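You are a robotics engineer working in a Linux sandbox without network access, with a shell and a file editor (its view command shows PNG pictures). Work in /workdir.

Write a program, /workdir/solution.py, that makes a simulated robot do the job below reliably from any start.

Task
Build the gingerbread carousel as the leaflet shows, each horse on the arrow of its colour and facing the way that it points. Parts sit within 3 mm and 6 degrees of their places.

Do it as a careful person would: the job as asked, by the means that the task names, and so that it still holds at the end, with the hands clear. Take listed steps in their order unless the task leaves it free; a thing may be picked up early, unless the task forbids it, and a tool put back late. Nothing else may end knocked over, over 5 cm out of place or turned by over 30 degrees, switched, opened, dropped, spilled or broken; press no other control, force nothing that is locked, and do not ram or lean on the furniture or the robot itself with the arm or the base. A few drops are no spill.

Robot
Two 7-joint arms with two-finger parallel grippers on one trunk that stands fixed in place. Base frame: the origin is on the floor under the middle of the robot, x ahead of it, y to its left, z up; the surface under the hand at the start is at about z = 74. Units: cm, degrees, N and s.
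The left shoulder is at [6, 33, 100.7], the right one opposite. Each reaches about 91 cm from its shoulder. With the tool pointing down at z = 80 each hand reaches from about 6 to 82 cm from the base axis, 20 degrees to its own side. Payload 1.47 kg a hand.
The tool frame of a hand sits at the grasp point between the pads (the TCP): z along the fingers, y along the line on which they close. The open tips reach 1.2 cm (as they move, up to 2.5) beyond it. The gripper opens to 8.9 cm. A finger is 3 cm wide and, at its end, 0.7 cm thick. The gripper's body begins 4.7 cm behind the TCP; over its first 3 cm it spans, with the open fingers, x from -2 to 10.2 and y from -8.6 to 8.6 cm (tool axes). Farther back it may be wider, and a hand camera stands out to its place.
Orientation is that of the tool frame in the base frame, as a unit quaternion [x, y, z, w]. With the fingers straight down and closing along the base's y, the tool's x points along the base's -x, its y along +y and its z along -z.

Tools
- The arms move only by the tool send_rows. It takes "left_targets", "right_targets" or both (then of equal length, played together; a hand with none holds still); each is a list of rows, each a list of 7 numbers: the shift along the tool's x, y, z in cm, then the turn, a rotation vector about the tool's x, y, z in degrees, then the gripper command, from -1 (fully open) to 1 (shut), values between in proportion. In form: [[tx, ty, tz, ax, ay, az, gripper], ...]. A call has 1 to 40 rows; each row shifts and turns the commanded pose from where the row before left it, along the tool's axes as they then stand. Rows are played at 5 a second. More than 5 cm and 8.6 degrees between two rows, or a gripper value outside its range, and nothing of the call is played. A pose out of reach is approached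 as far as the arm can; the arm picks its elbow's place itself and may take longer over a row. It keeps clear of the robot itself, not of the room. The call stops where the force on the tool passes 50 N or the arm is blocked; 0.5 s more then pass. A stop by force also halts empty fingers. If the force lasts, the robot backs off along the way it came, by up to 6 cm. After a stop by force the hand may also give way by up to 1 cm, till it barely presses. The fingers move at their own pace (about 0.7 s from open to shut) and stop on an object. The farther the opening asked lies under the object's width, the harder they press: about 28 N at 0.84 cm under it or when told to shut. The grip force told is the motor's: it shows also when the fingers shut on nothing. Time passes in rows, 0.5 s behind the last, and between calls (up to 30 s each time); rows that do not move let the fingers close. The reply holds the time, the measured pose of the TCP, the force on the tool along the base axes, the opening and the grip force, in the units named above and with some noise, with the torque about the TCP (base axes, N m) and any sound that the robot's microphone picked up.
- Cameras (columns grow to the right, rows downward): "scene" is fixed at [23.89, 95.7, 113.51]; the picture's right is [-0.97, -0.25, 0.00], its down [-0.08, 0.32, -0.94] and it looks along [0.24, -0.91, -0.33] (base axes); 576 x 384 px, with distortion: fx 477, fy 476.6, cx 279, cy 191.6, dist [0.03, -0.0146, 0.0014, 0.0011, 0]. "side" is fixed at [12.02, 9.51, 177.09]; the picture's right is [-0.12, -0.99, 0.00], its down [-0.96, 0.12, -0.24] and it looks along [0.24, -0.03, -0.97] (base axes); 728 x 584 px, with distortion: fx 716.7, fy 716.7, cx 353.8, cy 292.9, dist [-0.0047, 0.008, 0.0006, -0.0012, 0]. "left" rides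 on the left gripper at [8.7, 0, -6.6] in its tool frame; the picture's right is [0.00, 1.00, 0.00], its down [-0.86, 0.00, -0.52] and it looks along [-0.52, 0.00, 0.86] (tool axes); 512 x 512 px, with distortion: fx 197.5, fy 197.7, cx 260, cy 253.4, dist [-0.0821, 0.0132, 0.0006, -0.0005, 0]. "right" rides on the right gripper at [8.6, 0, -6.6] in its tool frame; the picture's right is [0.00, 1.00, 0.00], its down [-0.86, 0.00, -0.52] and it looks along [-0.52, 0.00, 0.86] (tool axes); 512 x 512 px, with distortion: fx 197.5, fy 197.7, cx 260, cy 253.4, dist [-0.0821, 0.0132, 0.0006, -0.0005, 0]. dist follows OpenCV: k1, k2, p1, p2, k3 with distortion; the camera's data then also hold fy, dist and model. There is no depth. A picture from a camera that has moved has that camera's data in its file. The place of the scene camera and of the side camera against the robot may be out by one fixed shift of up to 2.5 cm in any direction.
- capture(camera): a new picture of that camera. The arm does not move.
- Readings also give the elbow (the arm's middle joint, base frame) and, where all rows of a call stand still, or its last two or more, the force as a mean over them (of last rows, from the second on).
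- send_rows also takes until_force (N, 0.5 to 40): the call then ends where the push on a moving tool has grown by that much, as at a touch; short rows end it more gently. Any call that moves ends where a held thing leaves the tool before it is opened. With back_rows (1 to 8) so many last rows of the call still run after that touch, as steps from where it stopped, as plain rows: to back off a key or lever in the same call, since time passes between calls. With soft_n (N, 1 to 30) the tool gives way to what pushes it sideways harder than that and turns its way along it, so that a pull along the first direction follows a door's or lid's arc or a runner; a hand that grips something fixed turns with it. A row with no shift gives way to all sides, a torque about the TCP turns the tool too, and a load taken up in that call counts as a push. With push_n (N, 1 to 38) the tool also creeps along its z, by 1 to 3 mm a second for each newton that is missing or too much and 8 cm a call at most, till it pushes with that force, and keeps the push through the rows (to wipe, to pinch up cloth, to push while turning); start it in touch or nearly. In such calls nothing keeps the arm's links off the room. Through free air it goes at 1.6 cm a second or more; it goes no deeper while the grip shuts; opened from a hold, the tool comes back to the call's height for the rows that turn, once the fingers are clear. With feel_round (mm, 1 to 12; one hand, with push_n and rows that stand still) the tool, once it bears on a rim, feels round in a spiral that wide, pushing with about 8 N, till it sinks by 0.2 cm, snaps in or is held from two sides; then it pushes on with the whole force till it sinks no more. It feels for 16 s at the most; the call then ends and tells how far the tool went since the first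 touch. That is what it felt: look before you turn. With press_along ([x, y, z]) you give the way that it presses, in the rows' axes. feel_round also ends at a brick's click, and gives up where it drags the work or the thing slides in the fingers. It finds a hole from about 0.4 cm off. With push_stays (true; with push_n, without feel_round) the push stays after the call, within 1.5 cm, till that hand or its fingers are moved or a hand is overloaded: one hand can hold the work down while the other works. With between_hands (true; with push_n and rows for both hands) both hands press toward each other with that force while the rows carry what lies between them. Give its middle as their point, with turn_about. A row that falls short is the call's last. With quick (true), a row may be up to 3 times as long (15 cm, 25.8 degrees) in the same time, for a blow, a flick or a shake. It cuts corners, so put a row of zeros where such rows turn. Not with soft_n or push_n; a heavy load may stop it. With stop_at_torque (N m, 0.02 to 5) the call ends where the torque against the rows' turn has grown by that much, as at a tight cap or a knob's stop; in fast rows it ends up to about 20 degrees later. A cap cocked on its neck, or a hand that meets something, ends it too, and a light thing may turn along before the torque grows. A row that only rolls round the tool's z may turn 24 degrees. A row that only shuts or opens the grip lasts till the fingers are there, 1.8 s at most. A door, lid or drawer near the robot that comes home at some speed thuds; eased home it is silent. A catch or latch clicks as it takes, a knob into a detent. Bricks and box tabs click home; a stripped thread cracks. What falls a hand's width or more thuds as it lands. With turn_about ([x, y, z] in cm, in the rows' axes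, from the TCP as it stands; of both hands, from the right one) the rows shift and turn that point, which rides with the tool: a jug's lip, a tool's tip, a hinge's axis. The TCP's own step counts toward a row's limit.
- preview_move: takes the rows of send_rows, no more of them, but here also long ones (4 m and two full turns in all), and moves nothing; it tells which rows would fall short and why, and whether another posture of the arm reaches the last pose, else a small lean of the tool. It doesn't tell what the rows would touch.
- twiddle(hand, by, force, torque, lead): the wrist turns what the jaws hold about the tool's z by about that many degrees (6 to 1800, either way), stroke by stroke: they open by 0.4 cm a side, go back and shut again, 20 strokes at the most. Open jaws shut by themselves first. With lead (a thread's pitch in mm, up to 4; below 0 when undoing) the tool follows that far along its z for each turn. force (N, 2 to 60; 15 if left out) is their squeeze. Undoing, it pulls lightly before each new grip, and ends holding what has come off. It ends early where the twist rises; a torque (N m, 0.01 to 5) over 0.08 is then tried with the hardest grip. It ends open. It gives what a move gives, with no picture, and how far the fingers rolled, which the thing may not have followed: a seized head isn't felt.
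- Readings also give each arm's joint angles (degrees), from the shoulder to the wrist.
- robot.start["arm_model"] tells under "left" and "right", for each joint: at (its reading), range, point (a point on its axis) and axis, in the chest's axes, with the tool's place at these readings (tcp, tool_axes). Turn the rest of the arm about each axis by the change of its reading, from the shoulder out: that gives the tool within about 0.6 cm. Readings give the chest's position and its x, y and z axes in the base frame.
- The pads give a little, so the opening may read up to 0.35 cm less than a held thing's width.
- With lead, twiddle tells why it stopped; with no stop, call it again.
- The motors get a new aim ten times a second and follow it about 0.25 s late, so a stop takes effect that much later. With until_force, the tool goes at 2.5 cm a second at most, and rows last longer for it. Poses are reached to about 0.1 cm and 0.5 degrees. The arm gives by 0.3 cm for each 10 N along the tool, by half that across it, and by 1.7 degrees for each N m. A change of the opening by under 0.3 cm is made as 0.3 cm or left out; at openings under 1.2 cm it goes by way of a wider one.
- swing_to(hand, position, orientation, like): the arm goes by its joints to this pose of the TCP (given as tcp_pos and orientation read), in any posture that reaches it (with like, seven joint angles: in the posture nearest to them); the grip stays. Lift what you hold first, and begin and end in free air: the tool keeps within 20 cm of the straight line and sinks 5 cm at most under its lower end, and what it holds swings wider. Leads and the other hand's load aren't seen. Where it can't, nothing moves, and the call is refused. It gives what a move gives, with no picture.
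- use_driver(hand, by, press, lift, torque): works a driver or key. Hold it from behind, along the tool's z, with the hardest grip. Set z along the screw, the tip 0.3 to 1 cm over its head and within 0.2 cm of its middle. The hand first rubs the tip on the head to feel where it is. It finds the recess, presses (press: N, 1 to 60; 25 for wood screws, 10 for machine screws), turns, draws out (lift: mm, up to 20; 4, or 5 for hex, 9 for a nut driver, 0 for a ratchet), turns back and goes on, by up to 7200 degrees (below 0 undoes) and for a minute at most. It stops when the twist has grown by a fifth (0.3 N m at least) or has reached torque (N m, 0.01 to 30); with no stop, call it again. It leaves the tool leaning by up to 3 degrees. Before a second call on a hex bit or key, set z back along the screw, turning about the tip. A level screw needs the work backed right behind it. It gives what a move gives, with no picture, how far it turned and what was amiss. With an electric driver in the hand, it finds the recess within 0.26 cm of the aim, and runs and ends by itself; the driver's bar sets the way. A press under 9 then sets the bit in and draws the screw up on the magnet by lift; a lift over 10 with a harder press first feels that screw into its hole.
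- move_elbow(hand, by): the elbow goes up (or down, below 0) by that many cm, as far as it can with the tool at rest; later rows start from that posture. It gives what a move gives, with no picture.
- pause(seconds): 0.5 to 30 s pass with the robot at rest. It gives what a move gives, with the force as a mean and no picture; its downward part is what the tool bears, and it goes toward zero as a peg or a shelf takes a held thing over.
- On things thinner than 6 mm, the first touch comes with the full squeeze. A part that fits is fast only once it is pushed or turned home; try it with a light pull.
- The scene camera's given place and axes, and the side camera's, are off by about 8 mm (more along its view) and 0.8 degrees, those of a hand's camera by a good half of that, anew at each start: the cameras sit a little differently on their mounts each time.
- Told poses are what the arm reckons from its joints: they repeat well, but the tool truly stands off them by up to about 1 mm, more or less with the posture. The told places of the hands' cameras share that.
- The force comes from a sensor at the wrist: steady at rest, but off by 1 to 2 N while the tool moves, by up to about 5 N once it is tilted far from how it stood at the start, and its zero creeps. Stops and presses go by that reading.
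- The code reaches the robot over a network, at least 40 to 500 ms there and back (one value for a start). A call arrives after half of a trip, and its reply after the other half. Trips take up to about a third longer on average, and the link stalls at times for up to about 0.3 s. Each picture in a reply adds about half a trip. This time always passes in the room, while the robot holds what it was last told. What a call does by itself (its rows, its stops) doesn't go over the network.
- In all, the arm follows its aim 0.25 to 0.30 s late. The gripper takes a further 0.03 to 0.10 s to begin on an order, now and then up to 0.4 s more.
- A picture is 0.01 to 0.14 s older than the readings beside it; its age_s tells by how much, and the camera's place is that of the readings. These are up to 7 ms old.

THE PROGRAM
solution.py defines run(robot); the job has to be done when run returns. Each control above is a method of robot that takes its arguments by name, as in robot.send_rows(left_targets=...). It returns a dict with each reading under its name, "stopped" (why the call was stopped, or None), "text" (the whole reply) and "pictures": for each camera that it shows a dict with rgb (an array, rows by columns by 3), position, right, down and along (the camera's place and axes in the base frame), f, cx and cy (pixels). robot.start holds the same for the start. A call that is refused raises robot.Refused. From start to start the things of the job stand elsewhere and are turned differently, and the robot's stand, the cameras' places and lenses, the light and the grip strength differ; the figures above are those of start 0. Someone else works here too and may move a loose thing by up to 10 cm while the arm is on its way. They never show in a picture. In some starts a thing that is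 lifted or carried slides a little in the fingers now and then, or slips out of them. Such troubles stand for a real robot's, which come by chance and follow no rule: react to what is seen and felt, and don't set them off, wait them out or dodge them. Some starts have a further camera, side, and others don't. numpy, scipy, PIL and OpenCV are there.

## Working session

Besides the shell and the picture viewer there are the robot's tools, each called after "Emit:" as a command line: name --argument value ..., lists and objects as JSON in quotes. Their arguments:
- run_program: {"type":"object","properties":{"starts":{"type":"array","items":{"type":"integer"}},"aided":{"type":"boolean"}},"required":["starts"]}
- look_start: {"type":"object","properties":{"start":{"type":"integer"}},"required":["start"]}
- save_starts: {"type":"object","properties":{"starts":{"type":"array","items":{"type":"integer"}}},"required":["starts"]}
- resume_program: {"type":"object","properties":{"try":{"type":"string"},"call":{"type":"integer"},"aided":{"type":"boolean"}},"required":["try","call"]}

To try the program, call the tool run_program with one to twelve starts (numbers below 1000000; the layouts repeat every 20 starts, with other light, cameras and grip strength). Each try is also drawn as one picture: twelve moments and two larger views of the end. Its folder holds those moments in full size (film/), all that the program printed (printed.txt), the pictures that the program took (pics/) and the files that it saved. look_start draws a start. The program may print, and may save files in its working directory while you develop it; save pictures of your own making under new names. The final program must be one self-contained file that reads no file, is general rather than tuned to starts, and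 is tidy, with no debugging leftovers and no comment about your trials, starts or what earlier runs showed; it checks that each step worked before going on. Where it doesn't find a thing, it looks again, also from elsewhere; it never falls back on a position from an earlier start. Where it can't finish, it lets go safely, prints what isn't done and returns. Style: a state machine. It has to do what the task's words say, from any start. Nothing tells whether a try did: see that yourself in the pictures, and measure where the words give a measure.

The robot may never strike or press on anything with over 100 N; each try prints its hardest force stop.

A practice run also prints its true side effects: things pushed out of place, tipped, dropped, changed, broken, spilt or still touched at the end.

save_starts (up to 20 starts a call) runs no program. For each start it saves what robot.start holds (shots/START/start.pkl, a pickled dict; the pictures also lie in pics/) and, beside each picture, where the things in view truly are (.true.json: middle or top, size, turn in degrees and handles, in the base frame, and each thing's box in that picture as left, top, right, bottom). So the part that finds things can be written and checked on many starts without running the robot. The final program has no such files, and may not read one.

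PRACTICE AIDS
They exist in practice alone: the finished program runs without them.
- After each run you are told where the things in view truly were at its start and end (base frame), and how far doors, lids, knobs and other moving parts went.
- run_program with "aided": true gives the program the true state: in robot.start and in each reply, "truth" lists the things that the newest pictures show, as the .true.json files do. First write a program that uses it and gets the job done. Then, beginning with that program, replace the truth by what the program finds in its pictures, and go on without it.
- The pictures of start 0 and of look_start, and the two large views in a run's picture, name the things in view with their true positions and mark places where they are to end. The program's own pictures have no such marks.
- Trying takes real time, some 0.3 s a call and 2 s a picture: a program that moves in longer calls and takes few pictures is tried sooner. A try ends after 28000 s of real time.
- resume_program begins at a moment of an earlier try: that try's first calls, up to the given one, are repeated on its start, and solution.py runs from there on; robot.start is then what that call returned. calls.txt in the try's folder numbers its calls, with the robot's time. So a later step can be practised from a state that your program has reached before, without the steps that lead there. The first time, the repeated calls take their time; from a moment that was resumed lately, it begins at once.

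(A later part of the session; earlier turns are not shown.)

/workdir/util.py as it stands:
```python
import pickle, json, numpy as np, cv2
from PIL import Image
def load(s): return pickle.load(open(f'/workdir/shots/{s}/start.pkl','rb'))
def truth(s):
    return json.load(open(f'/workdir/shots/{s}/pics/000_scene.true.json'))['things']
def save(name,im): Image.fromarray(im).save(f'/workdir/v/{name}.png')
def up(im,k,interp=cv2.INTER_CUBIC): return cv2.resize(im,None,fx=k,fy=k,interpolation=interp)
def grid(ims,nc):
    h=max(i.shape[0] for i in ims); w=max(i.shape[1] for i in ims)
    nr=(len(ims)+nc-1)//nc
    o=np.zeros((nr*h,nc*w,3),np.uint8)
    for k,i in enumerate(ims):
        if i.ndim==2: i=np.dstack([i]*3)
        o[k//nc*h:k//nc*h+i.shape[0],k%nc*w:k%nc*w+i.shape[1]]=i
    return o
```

View /workdir/v/a.png

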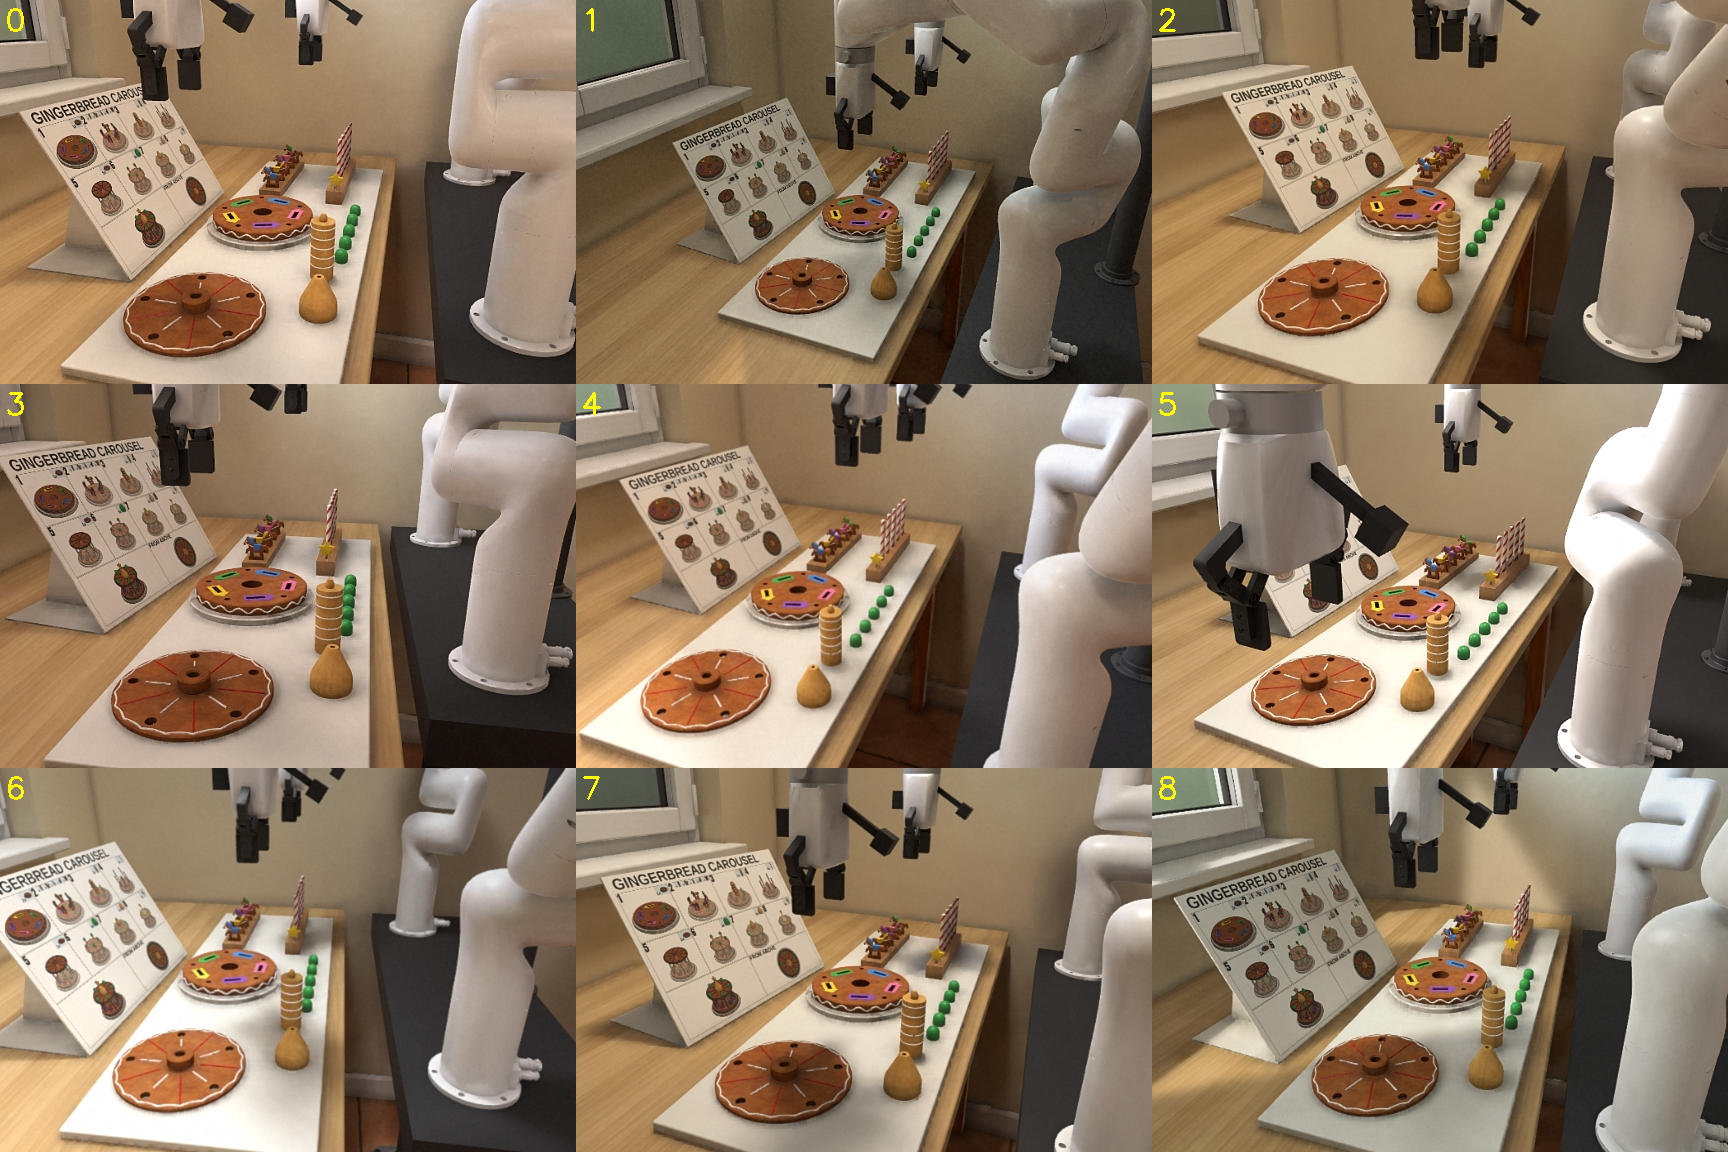

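View /workdir/v/c.png

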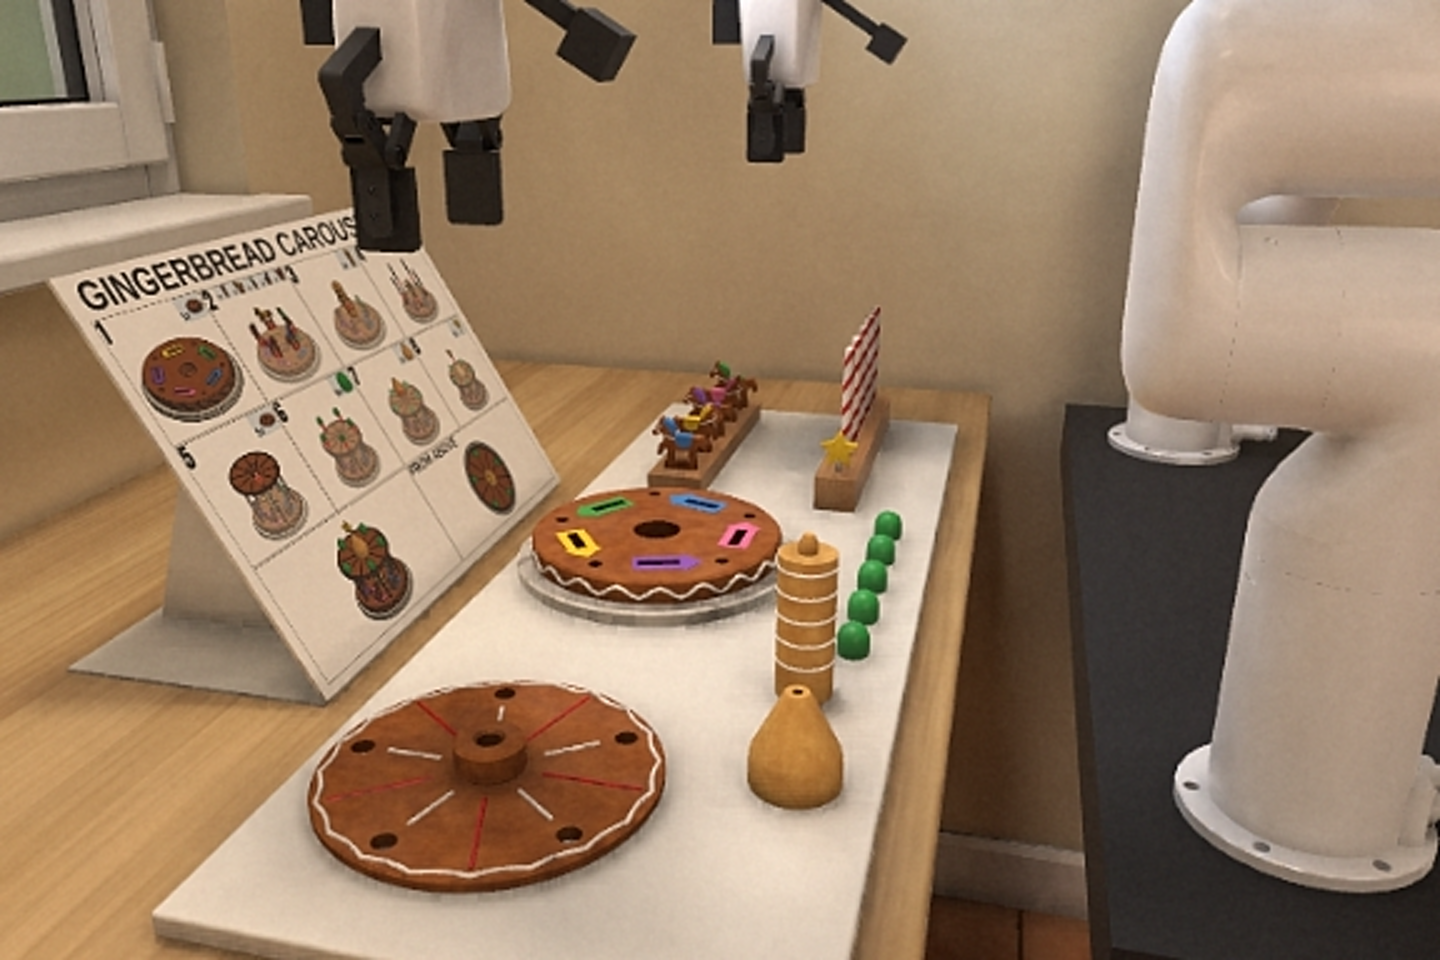

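```bash
cd /workdir; python -c "
from util import *
np.set_printoptions(precision=1,suppress=True,linewidth=200)
for s in range(20):
    t=truth(s)
    b=np.array(t[0]['centre'])
    col=[x for x in t if x['name']=='wafer column'][0]
    g=[x for x in t if x['name'].startswith('green')][0]
    v=np.array(col['centre'])-np.array(g['centre']); a=np.arctan2(v[1],v[0])-np.arctan2(54.9,-17.5)
    R=np.array([[np.cos(a),np.sin(a)],[-np.sin(a),np.cos(a)]])
    print(s,round(np.degrees(a),2),' '.join(x['name'][:2]+str(R@(np.array(x['centre'])-b)[:2])+('%d'%x['yaw'] if 'horse' in x['name'] else '') for x in t[1:11]))
d=load(0)
save('c',up(d['pictures']['side']['rgb'][:420],2.5))
"
```

```text
0 0.0 pi[  3.  -33.2]180 bl[  3.  -17.6]0 gr[  3.  -38.4]0 ye[  3.  -22.8]180 pu[  3. -28.]0 wa[-14.5  16.5] ca[-11.5 -21.6] gu[-16.7  10.4] ca[-11.5 -26.2] gu[-16.7   5.2]
1 0.41 pi[  3.  -33.2]-180 bl[  3.  -17.6]0 gr[  2.9 -38.4]0 ye[  2.9 -22.8]-180 pu[  2.9 -28. ]0 wa[-14.6  16.5] ca[-11.6 -21.6] gu[-16.7  10.4] ca[-11.6 -26.2] gu[-16.8   5.2]
2 0.22 pi[  3.1 -33.2]-180 bl[  3.  -17.6]0 gr[  3.1 -38.4]0 ye[  3.  -22.8]-180 pu[  3.1 -28. ]0 wa[-14.4  16.5] ca[-11.5 -21.7] gu[-16.7  10.4] ca[-11.5 -26.3] gu[-16.7   5.2]
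3 -0.72 pi[  3.  -33.2]179 bl[  3.  -17.6]-1 gr[  3.  -38.4]-1 ye[  3.  -22.8]179 pu[  3.1 -28. ]-1 wa[-14.5  16.5] ca[-11.5 -21.6] gu[-16.7  10.4] ca[-11.5 -26.2] gu[-16.7   5.2]
4 0.31 pi[  3.  -33.2]-180 bl[  3.  -17.6]0 gr[  3.  -38.4]0 ye[  3.  -22.8]-180 pu[  2.9 -28. ]0 wa[-14.5  16.5] ca[-11.5 -21.6] gu[-16.6  10.4] ca[-11.5 -26.2] gu[-16.7   5.2]
5 -0.5 pi[  3.  -33.2]179 bl[  3.  -17.6]-1 gr[  2.9 -38.4]-1 ye[  2.9 -22.8]179 pu[  2.9 -28. ]-1 wa[-14.5  16.5] ca[-11.5 -21.6] gu[-16.8  10.5] ca[-11.6 -26.2] gu[-16.7   5.3]
6 0.0 pi[  3.  -33.2]-180 bl[  3.  -17.6]0 gr[  3.  -38.4]0 ye[  3.  -22.8]-180 pu[  3. -28.]0 wa[-14.5  16.5] ca[-11.5 -21.6] gu[-16.7  10.4] ca[-11.5 -26.2] gu[-16.7   5.2]
7 0.94 pi[  3.1 -33.3]-179 bl[  3.  -17.7]1 gr[  3.1 -38.5]1 ye[  3.  -22.9]-179 pu[  3.  -28.1]1 wa[-14.4  16.4] ca[-11.5 -21.6] gu[-16.6  10.4] ca[-11.4 -26.2] gu[-16.6   5.2]
8 -0.72 pi[  2.9 -33.3]179 bl[  2.9 -17.7]-1 gr[  3.  -38.5]-1 ye[  3.  -22.9]179 pu[  3.  -28.1]-1 wa[-14.5  16.4] ca[-11.5 -21.6] gu[-16.7  10.4] ca[-11.6 -26.2] gu[-16.8   5.2]
9 0.13 pi[  3.  -33.2]-180 bl[  3.1 -17.6]0 gr[  3.  -38.4]0 ye[  3.1 -22.8]-180 pu[  3. -28.]0 wa[-14.5  16.4] ca[-11.4 -21.6] gu[-16.7  10.3] ca[-11.5 -26.2] gu[-16.7   5.1]
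10 0.41 pi[  3.1 -33.2]-180 bl[  3.  -17.6]0 gr[  3.  -38.4]0 ye[  3.  -22.8]-180 pu[  3. -28.]0 wa[-14.5  16.5] ca[-11.5 -21.6] gu[-16.7  10.4] ca[-11.5 -26.2] gu[-16.7   5.2]
11 -0.41 pi[  3.  -33.2]180 bl[  3.  -17.6]0 gr[  3.  -38.4]0 ye[  3.  -22.8]180 pu[  3. -28.]0 wa[-14.5  16.5] ca[-11.4 -21.6] gu[-16.7  10.4] ca[-11.5 -26.2] gu[-16.7   5.2]
12 0.09 pi[  3.  -33.2]-180 bl[  3.1 -17.6]0 gr[  3.  -38.4]0 ye[  3.1 -22.8]-180 pu[  3.1 -28. ]0 wa[-14.5  16.5] ca[-11.4 -21.6] gu[-16.7  10.4] ca[-11.4 -26.2] gu[-16.7   5.2]
13 0.41 pi[  3.1 -33.2]-180 bl[  3.1 -17.6]0 gr[  3.  -38.4]0 ye[  3.  -22.8]-180 pu[  3. -28.]0 wa[-14.5  16.5] ca[-11.5 -21.6] gu[-16.6  10.4] ca[-11.5 -26.2] gu[-16.7   5.2]
14 -0.22 pi[  2.9 -33.2]180 bl[  3.  -17.6]0 gr[  2.9 -38.4]0 ye[  3.  -22.8]180 pu[  3. -28.]0 wa[-14.6  16.5] ca[-11.5 -21.5] gu[-16.7  10.4] ca[-11.5 -26.1] gu[-16.7   5.2]
15 1.07 pi[  3.  -33.2]-179 bl[  3.  -17.6]1 gr[  3.  -38.4]1 ye[  3.  -22.8]-179 pu[  3. -28.]1 wa[-14.5  16.5] ca[-11.5 -21.6] gu[-16.7  10.4] ca[-11.5 -26.2] gu[-16.7   5.2]
16 0.72 pi[  3.  -33.2]-179 bl[  3.  -17.6]1 gr[  3.  -38.4]1 ye[  3.  -22.8]-179 pu[  2.9 -28. ]1 wa[-14.5  16.5] ca[-11.5 -21.6] gu[-16.7  10.4] ca[-11.5 -26.2] gu[-16.7   5.2]
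17 0.31 pi[  3.  -33.1]-180 bl[  3.  -17.5]0 gr[  3.  -38.3]0 ye[  3.  -22.7]-180 pu[  2.9 -27.9]0 wa[-14.5  16.6] ca[-11.5 -21.5] gu[-16.7  10.4] ca[-11.5 -26.1] gu[-16.8   5.2]
18 -0.53 pi[  3.  -33.3]179 bl[  3.1 -17.7]-1 gr[  3.1 -38.5]-1 ye[  3.  -22.9]179 pu[  3.1 -28.1]-1 wa[-14.5  16.5] ca[-11.5 -21.6] gu[-16.7  10.3] ca[-11.5 -26.2] gu[-16.6   5.1]
19 -0.12 pi[  3.  -33.2]180 bl[  2.9 -17.6]0 gr[  3.  -38.4]0 ye[  2.9 -22.8]180 pu[  3. -28.]0 wa[-14.5  16.6] ca[-11.6 -21.5] gu[-16.7  10.5] ca[-11.5 -26.1] gu[-16.7   5.3]
```

View /workdir/v/c.png

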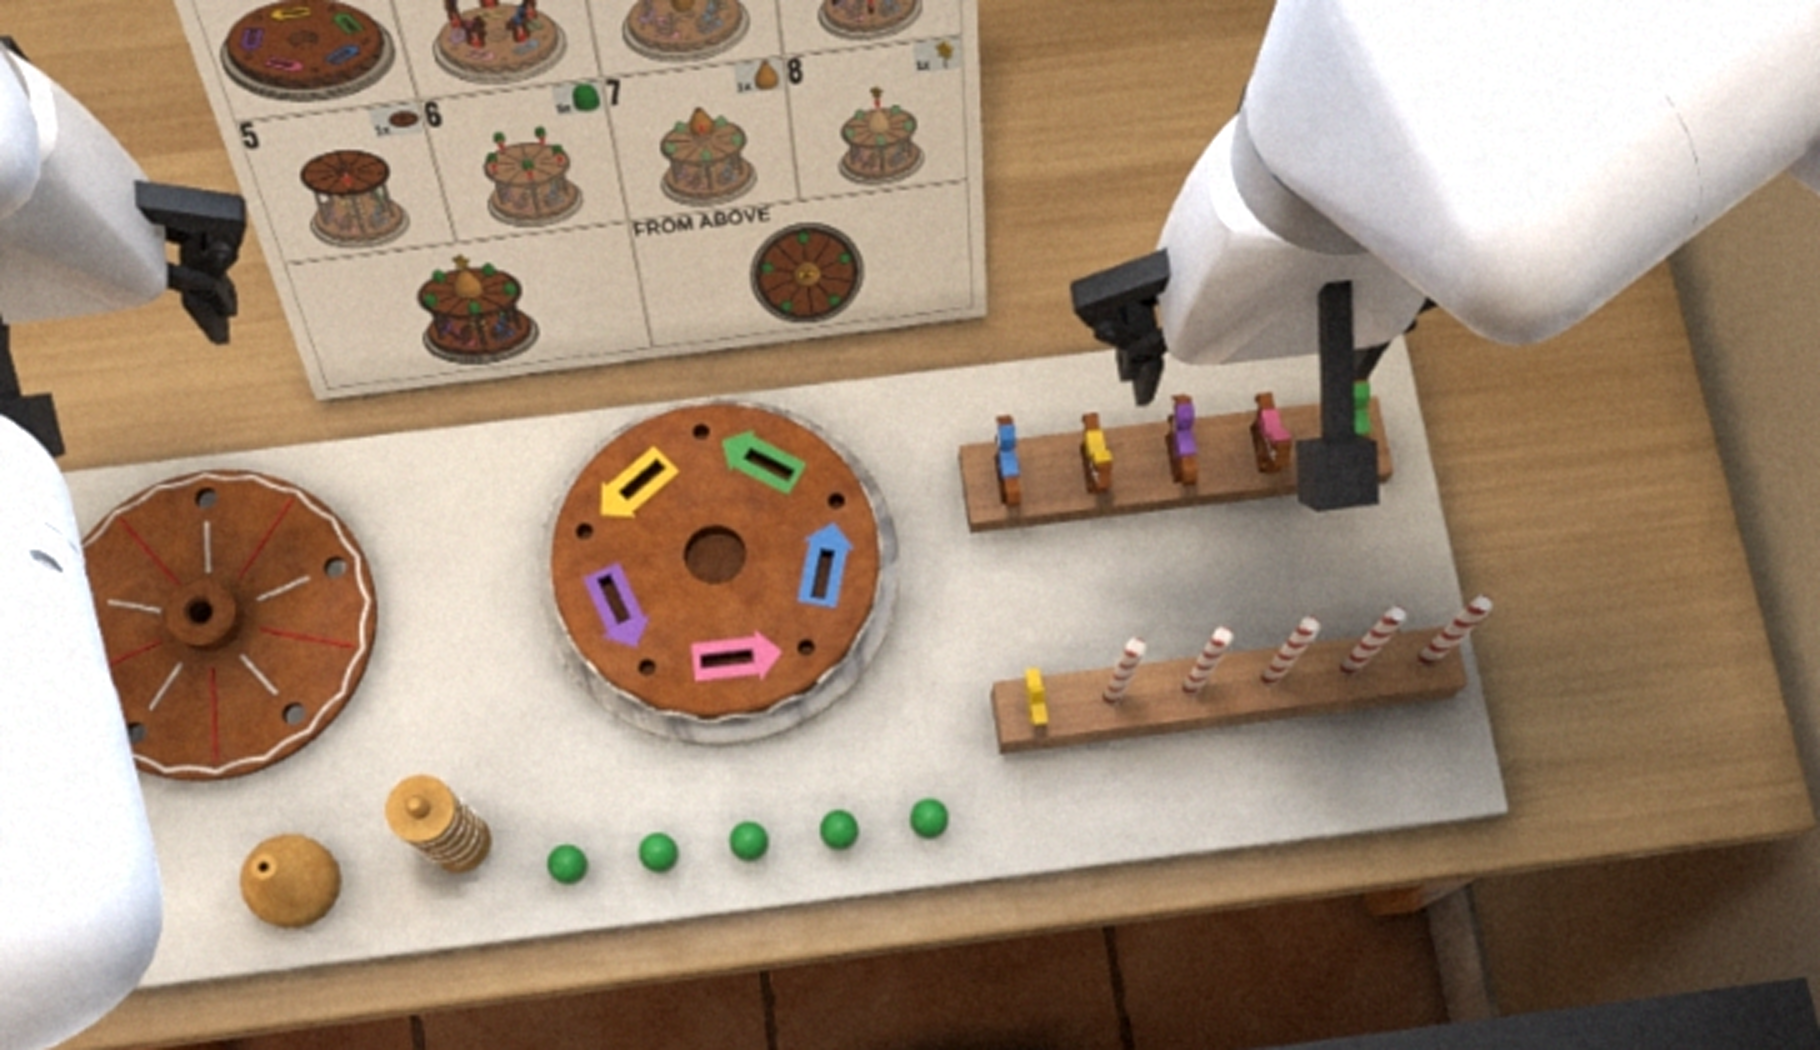

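View /workdir/v/b.png

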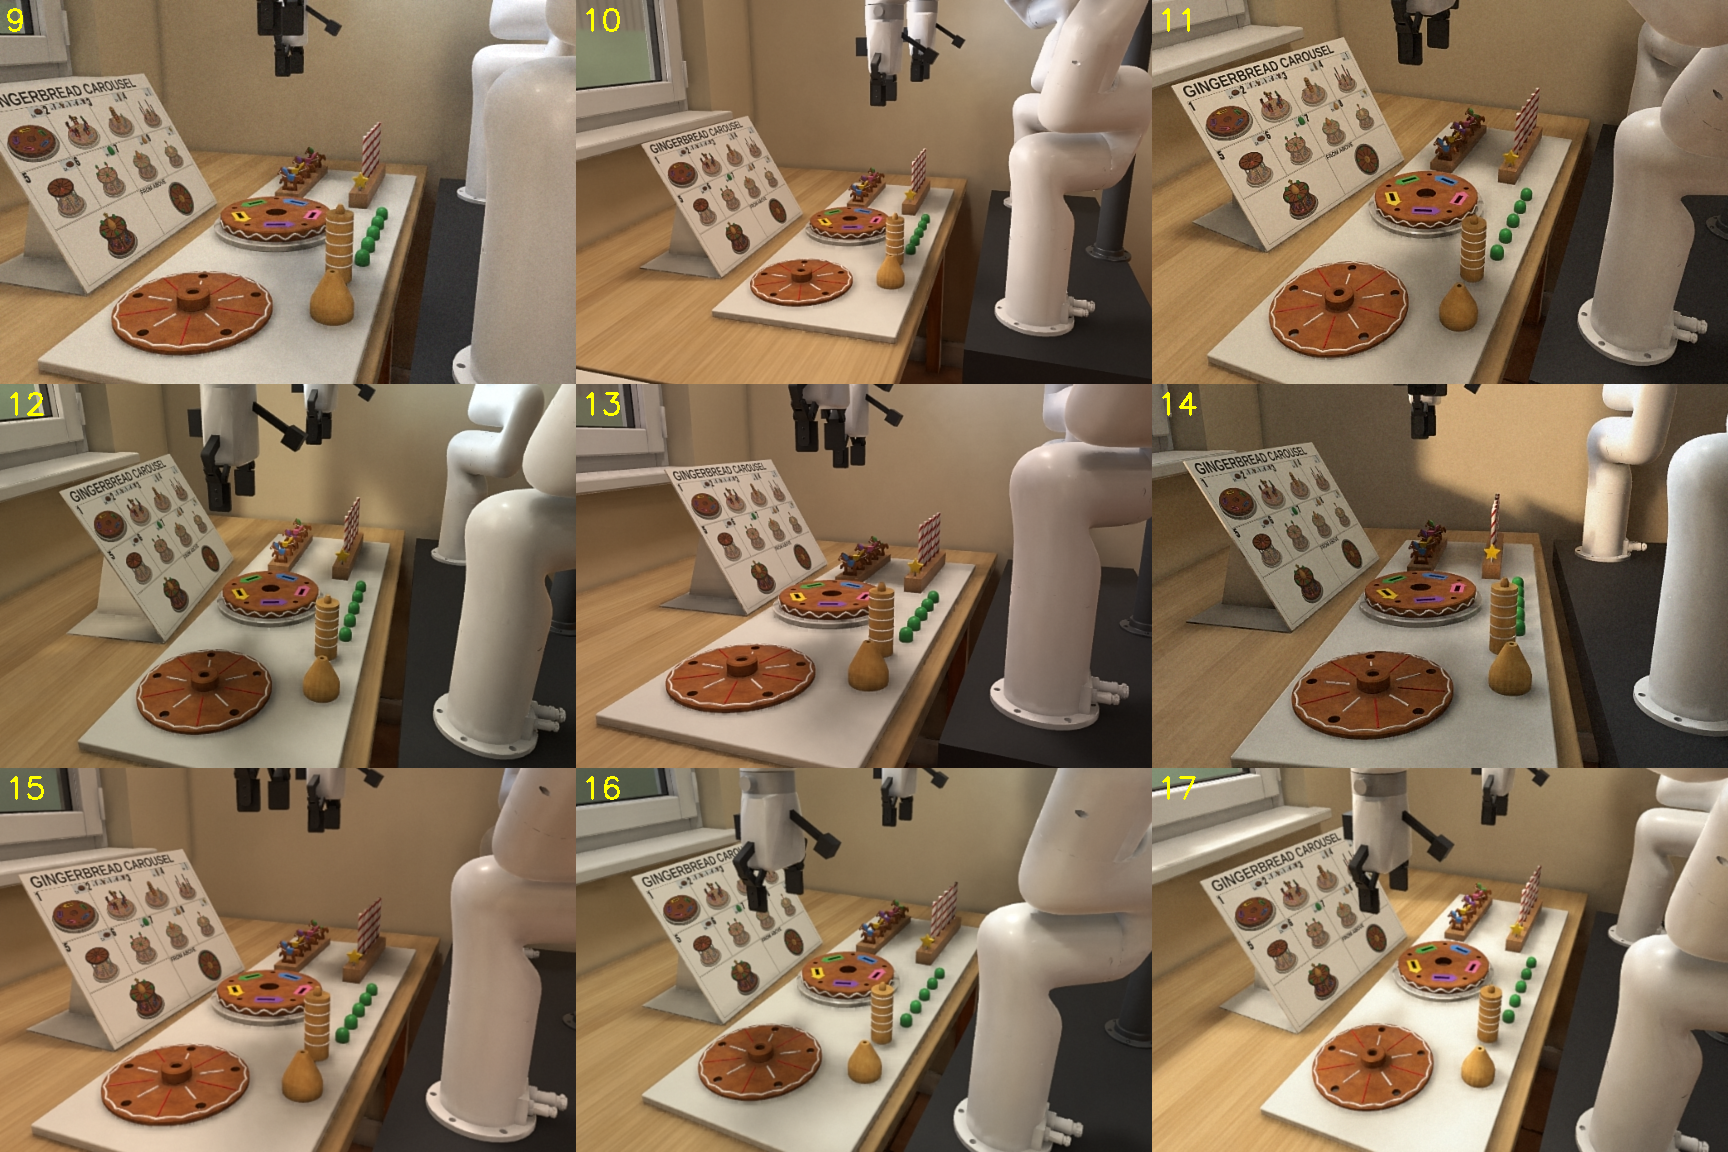

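```bash
cd /workdir; cat >> util.py <<'E'
def K(p): return np.array([[p['f'],0,p['cx']],[0,p['fy'],p['cy']],[0,0,1]])
def ray(p,uv):
    n=cv2.undistortPointsIter(np.array(uv,float).reshape(-1,1,2),K(p),np.array(p['dist'],float),None,None,(3,50,1e-9)).reshape(-1,2)
    R=np.array([p['right'],p['down'],p['along']])
    d=np.c_[n,np.ones(len(n))]@R
    return d/np.linalg.norm(d,axis=1,keepdims=True)
def onz(p,uv,z):
    d=ray(p,uv); o=np.array(p['position'])
    return o+d*((z-o[2])/d[:,2:3])
def tri(obs):
    A=np.zeros((3,3));b=np.zeros(3)
    for p,uv in obs:
        d=ray(p,uv)[0]; M=np.eye(3)-np.outer(d,d); A+=M; b+=M@np.array(p['position'])
    return np.linalg.solve(A,b)
np.set_printoptions(precision=2,suppress=True,linewidth=200)
E
python -c "
from util import *
import cv2; print(cv2.__version__); import scipy; print(scipy.__version__, np.__version__)
d=load(0);P=d['pictures']
print(onz(P['side'],np.array([[320,400],[985,318]])/2.5,74.5))
print('top left',tri([(P['scene'],[20,111]),(P['left'],[258,410])]))
print('bot left',tri([(P['scene'],[130,280]),(P['left'],[258,239])]))
print('roof',onz(P['side'],np.array([[200,610]])/2.5,78), 'cone',onz(P['side'],np.array([[263,866]])/2.5,81),'star',onz(P['side'],np.array([[1037,700]])/2.5,80), 'base',onz(P['side'],np.array([[715,553]])/2.5,78.4))
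print('board',onz(P['side'],np.array([[1505,812],[1410,345]])/2.5,75.4))
"; pip list 2>/dev/null | head -40
```

```text
4.12.0
1.16.1 2.3.5
[[63.08 38.35 74.5 ]
 [63.51 -3.28 74.5 ]]
top left [ 78.36  37.1  100.71]
bot left [63.2  36.93 75.03]
roof [[48.99 44.89 78.  ]] cone [[32.81 40.88 81.  ]] star [[37.1  -2.25 80.  ]] base [[48.62 14.89 78.4 ]]
board [[ 28.29 -28.77  75.4 ]
 [ 58.01 -29.08  75.4 ]]
```

```bash
cd /workdir; cat > xlib.py <<'E'
import pickle, time
import numpy as np
from scipy.spatial.transform import Rotation as Rot
np.set_printoptions(precision=2,suppress=True,linewidth=200)
def down(yaw,pitch=0.0,roll=0.0):
    """tool x heads to yaw; pitch>0 tips the fingers away from the camera's side"""
    return (Rot.from_euler('z',yaw,degrees=True)*Rot.from_euler('x',180,degrees=True)*Rot.from_euler('y',-pitch,degrees=True)*Rot.from_euler('x',roll,degrees=True))
class X:
    def __init__(s,robot):
        s.r=robot; s.last=robot.start; s.log=[]
        s.g={h:(-1.0 if robot.start[h+'_opening']>8 else 1.0) for h in('left','right')}
        s.cmd={h:s.pose(h) for h in('left','right')}
    def pose(s,h): return np.array(s.last[h+'_tcp_pos']),Rot.from_quat(s.last[h+'_orientation'])
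    def rows(s,h,p1,R1,g=None,step=4.0,ang=8.0):
        p0,R0=s.cmd[h]; p1=np.array(p1,float)
        g=s.g[h] if g is None else g
        rv=(R0.inv()*R1).as_rotvec()
        n=int(max(1,np.ceil(np.linalg.norm(p1-p0)/step),np.ceil(np.degrees(np.linalg.norm(rv))/ang)))
        out=[]
        for k in range(n):
            Rk=R0*Rot.from_rotvec(rv*k/n)
            out.append([*map(float,Rk.inv().apply((p1-p0)/n)),*map(float,np.degrees(rv/n)),float(g)])
        s.cmd[h]=(p1,R1); s.g[h]=g
        return out
    def send(s,h,rows,**kw):
        t=time.time()
        for i in range(0,len(rows),40):
            s.last=s.r.send_rows(**{h+'_targets':rows[i:i+40]},**kw)
        p,R=s.pose(h)
        print('send',h,len(rows),kw,'t',s.last['t'],'pos',p,'err',p-s.cmd[h][0],np.degrees((s.cmd[h][1].inv()*R).as_rotvec()),'F',s.last[h+'_force'],'T',s.last[h+'_wrist_torque'],'open',s.last[h+'_opening'],s.last[h+'_grip_force'],'j',s.last[h+'_joint angles'],'stop',s.last['stopped'],list(s.last.get('pictures',{})),round(time.time()-t,1))
        return s.last
    def go(s,h,p,R=None,g=None,step=4.0,ang=8.0,**kw):
        return s.send(h,s.rows(h,p,s.cmd[h][1] if R is None else R,g,step,ang),**kw)
    def snap(s,cam,tag=''):
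        r=s.r.capture(camera=cam); 
        p=dict(r['pictures'][cam]); p['tag']=tag; p['cam']=cam; p['read']={k:v for k,v in r.items() if k not in('pictures',)}
        s.log.append(p); return p
    def dump(s): pickle.dump(s.log,open('log.pkl','wb'))
E
cat > e1.py <<'E'
def run(robot):
    x=X(robot)
    B=np.array([48.2,13.0,0])
    n=np.array([-0.866,0,0.5]); u=np.array([0.5,0,0.866]); foot=B+[14.6,3,74.5]
    R=down(180,29)
    x.go('right',[44,-25,104],down(180-30))
    first=True
    for (a,b,dist) in [(15,0,26),(21,14,15),(21,4,15),(21,-5,15),(21,-14,15),(11,-12,16),(11,0,16),(11,12,16)]:
        cam=foot+u*a+[0,b,0]+n*dist
        Rr=down(180-0,29)
        p=cam-Rr.apply([8.7,0,-6.6])
        p[2]=max(p[2],92)
        r=x.go('left',p,Rr)
        if first: print(r['text']); print(r.keys()); first=False
        r=x.snap('left','leaf')
    print(r['read'])
    x.dump()
E
cat xlib.py e1.py > solution.py; python -c "
exec(open('xlib.py').read())
print(down(180,29).as_matrix(), down(180).as_quat())"
```

```text
[[-0.87  0.    0.48]
 [ 0.    1.    0.  ]
 [-0.48  0.   -0.87]] [0. 1. 0. 0.]
```

```bash
cd /workdir; cat > e1.py <<'E'
def run(robot):
    x=X(robot)
    B=np.array([48.2,13.0,0])
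    n=np.array([-0.866,0,0.5]); u=np.array([0.5,0,0.866]); foot=B+[14.6,3,74.5]
    r=x.go('left',[40,55,105],down(150))
    print(r['text']); print(r.keys())
    for (a,b,dist) in [(15,-2,26),(22,-14,15),(22,-5,15),(22,4,15),(13,4,16),(13,-5,16),(12,-14,16)]:
        cam=foot+u*a+[0,b,0]+n*dist
        Rr=down(185,29)
        p=cam-Rr.apply([8.7,0,-6.6])
        p[2]=max(p[2],92)
        r=x.go('right',p,Rr)
        r=x.snap('right','leaf')
    print(r['read'])
    x.go('right',[48,-5,102],down(180))
    x.go('right',[48,-5,102],down(90))
    x.go('right',[48,-5,102],down(0))
    # around the parts
    for p,yaw in [([47,13,92],0),([47,13,86],0),([48,8,86],90),([52,-4,86],90),([37,-4,92],90),([37,-1,86],90)]:
        x.go('right',p,down(yaw)); x.snap('right','part')
    x.go('right',[40,-5,100],down(90))
    x.go('right',[40,-25,104],down(90))
    x.go('left',[44,43,100],down(90))
    x.go('left',[44,43,100],down(0))
    for p,yaw in [([46,43,88],0),([48,43,83],0),([34,39,90],0),([33,39,85],0),([33,39,92],0),([34,29.5,90],0),([32,21,90],0),([32,20,82],0)]:
        x.go('left',p,down(yaw)); x.snap('left','part')
    x.go('left',[32,20,100])
    x.dump()
E
cat xlib.py e1.py > solution.py
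```

```text
(no output)
```

Emit:
run_program --starts '[0]'

```text
start 0: the program ran to its end; ended at 71 s after 51 calls; force stops 0; side effects: none; picture: runs/002_start0/film.png
truly, at the start (base frame, cm): gingerbread base middle [48.2, 13.0, 76.9], turned -90.0 degrees; pink gingerbread horse middle [51.2, -20.2, 79.0], turned 180.0 degrees; blue gingerbread horse middle [51.2, -4.6, 79.0], turned 0.0 degrees; green gingerbread horse middle [51.2, -25.4, 79.0], turned 0.0 degrees; yellow gingerbread horse middle [51.2, -9.8, 79.0], turned 180.0 degrees; purple gingerbread horse middle [51.2, -15.0, 79.0], turned 0.0 degrees; wafer column middle [33.7, 29.5, 80.8], turned -90.0 degrees; candy stick middle [36.7, -8.6, 82.6], turned -90.0 degrees; gumdrop middle [31.5, 23.4, 76.5], turned -90.0 degrees; candy stick middle [36.7, -13.2, 82.6], turned -90.0 degrees; gumdrop middle [31.5, 18.2, 76.5], turned -90.0 degrees; candy stick middle [36.7, -17.8, 82.6], turned -90.0 degrees; gumdrop middle [31.5, 13.0, 76.5], turned -90.0 degrees; candy stick middle [36.7, -22.4, 82.6], turned -90.0 degrees; gumdrop middle [31.5, 7.8, 76.5], turned -90.0 degrees; candy stick middle [36.7, -27.0, 82.6], turned -90.0 degrees
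truly, at the end (base frame, cm): gingerbread base middle [48.2, 13.0, 76.9], turned -90.0 degrees; pink gingerbread horse middle [51.2, -20.2, 79.0], turned 180.0 degrees; blue gingerbread horse middle [51.2, -4.6, 79.0], turned 0.0 degrees; green gingerbread horse middle [51.2, -25.4, 79.0], turned 0.0 degrees; yellow gingerbread horse middle [51.2, -9.8, 79.0], turned 180.0 degrees; purple gingerbread horse middle [51.2, -15.0, 79.0], turned 0.0 degrees; wafer column middle [33.7, 29.5, 80.8], turned -90.0 degrees; candy stick middle [36.7, -8.6, 82.6], turned -90.0 degrees; gumdrop middle [31.5, 23.4, 76.5], turned -90.0 degrees; candy stick middle [36.7, -13.2, 82.6], turned -90.0 degrees; gumdrop middle [31.5, 18.2, 76.5], turned -90.0 degrees; candy stick middle [36.7, -17.8, 82.6], turned -90.0 degrees; gumdrop middle [31.5, 13.0, 76.5], turned -90.0 degrees; candy stick middle [36.7, -22.4, 82.6], turned -90.0 degrees; gumdrop middle [31.5, 7.8, 76.5], turned -90.0 degrees; candy stick middle [36.7, -27.0, 82.6], turned -90.0 degrees
 t 48.0 pos [ 39.94 -33.77 104.  ] err [-0.06 -8.77  0.  ] [-0.16  0.16  0.08] F [-0.2, 0.1, 0.1] T [-0.02, -0.02, -0.01] open 8.88 0.2 j [6.6, -27.6, -6.5, 130.9, -2.9, 76.4, -88.4] stop None [] 2.4
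send left 8 {} t 50.4 pos [ 43.94  42.99 100.02] err [-0.06 -0.01  0.02] [ 0.    0.32 -0.  ] F [0.2, 0.1, 0.0] T [0.0, 0.02, 0.0] open 8.88 0.0 j [-61.6, -22.2, 41.2, 127.7, 15.1, 69.9, 62.2] stop None [] 2.8
send left 12 {} t 53.6 pos [43.98 43.04 99.98] err [-0.02  0.04 -0.02] [-0.11  0.11 -0.11] F [0.4, -0.1, 0.2] T [0.02, 0.05, 0.0] open 8.88 0.0 j [-45.9, -18.2, 27.7, 127.8, 9.2, 68.6, -22.7] stop None [] 2.9
send left 4 {} t 55.3 pos [45.98 42.96 87.98] err [-0.02 -0.04 -0.02] [-0.23  0.11 -0.11] F [0.4, 0.1, 0.3] T [-0.01, 0.04, 0.01] open 8.88 0.1 j [-45.2, -4.6, 30.9, 136.8, 3.5, 47.2, -16.6] stop None [] 2.4
send left 2 {} t 57.0 pos [48.   43.01 83.07] err [0.   0.01 0.07] [-0.23  0.11 -0.23] F [0.7, -0.5, 0.4] T [0.08, 0.09, 0.0] open 8.88 0.1 j [-44.3, 6.2, 30.8, 135.5, -4.7, 39.2, -9.8] stop None [] 1.3
send left 5 {} t 59.4 pos [33.95 39.01 90.02] err [-0.05  0.01  0.02] [ 0.    0.23 -0.11] F [0.4, 0.0, 0.2] T [0.01, 0.05, 0.01] open 8.88 0.2 j [-38.9, -36.4, 26.4, 157.7, 18.3, 56.9, -27.2] stop None [] 2.2
send left 2 {} t 61.1 pos [32.99 38.98 85.  ] err [-0.01 -0.02  0.  ] [ 0.    0.   -0.11] F [0.1, 0.0, 0.4] T [-0.01, 0.0, -0.01] open 8.88 0.0 j [-37.9, -31.2, 28.1, 163.8, 19.9, 46.2, -27.4] stop None [] 1.7
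send left 2 {} t 62.8 pos [32.95 39.02 92.01] err [-0.05  0.02  0.01] [ 0.    0.23 -0.11] F [0.3, 0.1, -0.1] T [-0.02, 0.04, 0.0] open 8.88 0.1 j [-38.8, -40.8, 24.6, 156.9, 17.9, 62.2, -28.0] stop None [] 1.7
send left 3 {} t 64.8 pos [33.98 29.46 90.  ] err [-0.02 -0.04  0.  ] [ 0.11  0.   -0.11] F [0.3, 0.0, 0.3] T [-0.01, 0.04, -0.01] open 8.88 0.0 j [-30.4, -41.2, 36.7, 157.5, 26.8, 60.5, -15.1] stop None [] 2.0
send left 3 {} t 66.6 pos [31.88 20.98 89.98] err [-0.12 -0.02 -0.02] [ 0.34  0.11 -0.11] F [0.2, 0.2, 0.4] T [-0.02, 0.04, -0.01] open 8.88 0.0 j [-22.1, -45.4, 45.1, 156.2, 33.8, 63.9, -3.3] stop None [] 1.7
send left 3 {} t 68.5 pos [31.92 19.99 81.93] err [-0.08 -0.01 -0.07] [ 0.11 -0.23 -0.11] F [0.3, -0.2, 0.2] T [0.01, 0.05, 0.01] open 8.88 0.1 j [-25.7, -32.0, 58.5, 161.4, 40.2, 44.5, -2.6] stop None [] 1.7
send left 5 {} t 70.8 pos [ 31.93  20.08 100.  ] err [-0.07  0.08  0.  ] [ 0.11  0.23 -0.11] F [0.1, 0.1, 0.5] T [-0.01, 0.0, -0.01] open 8.88 0.1 j [-22.6, -49.3, 36.6, 142.8, 27.1, 81.0, -1.1] stop None [] 2.3
```

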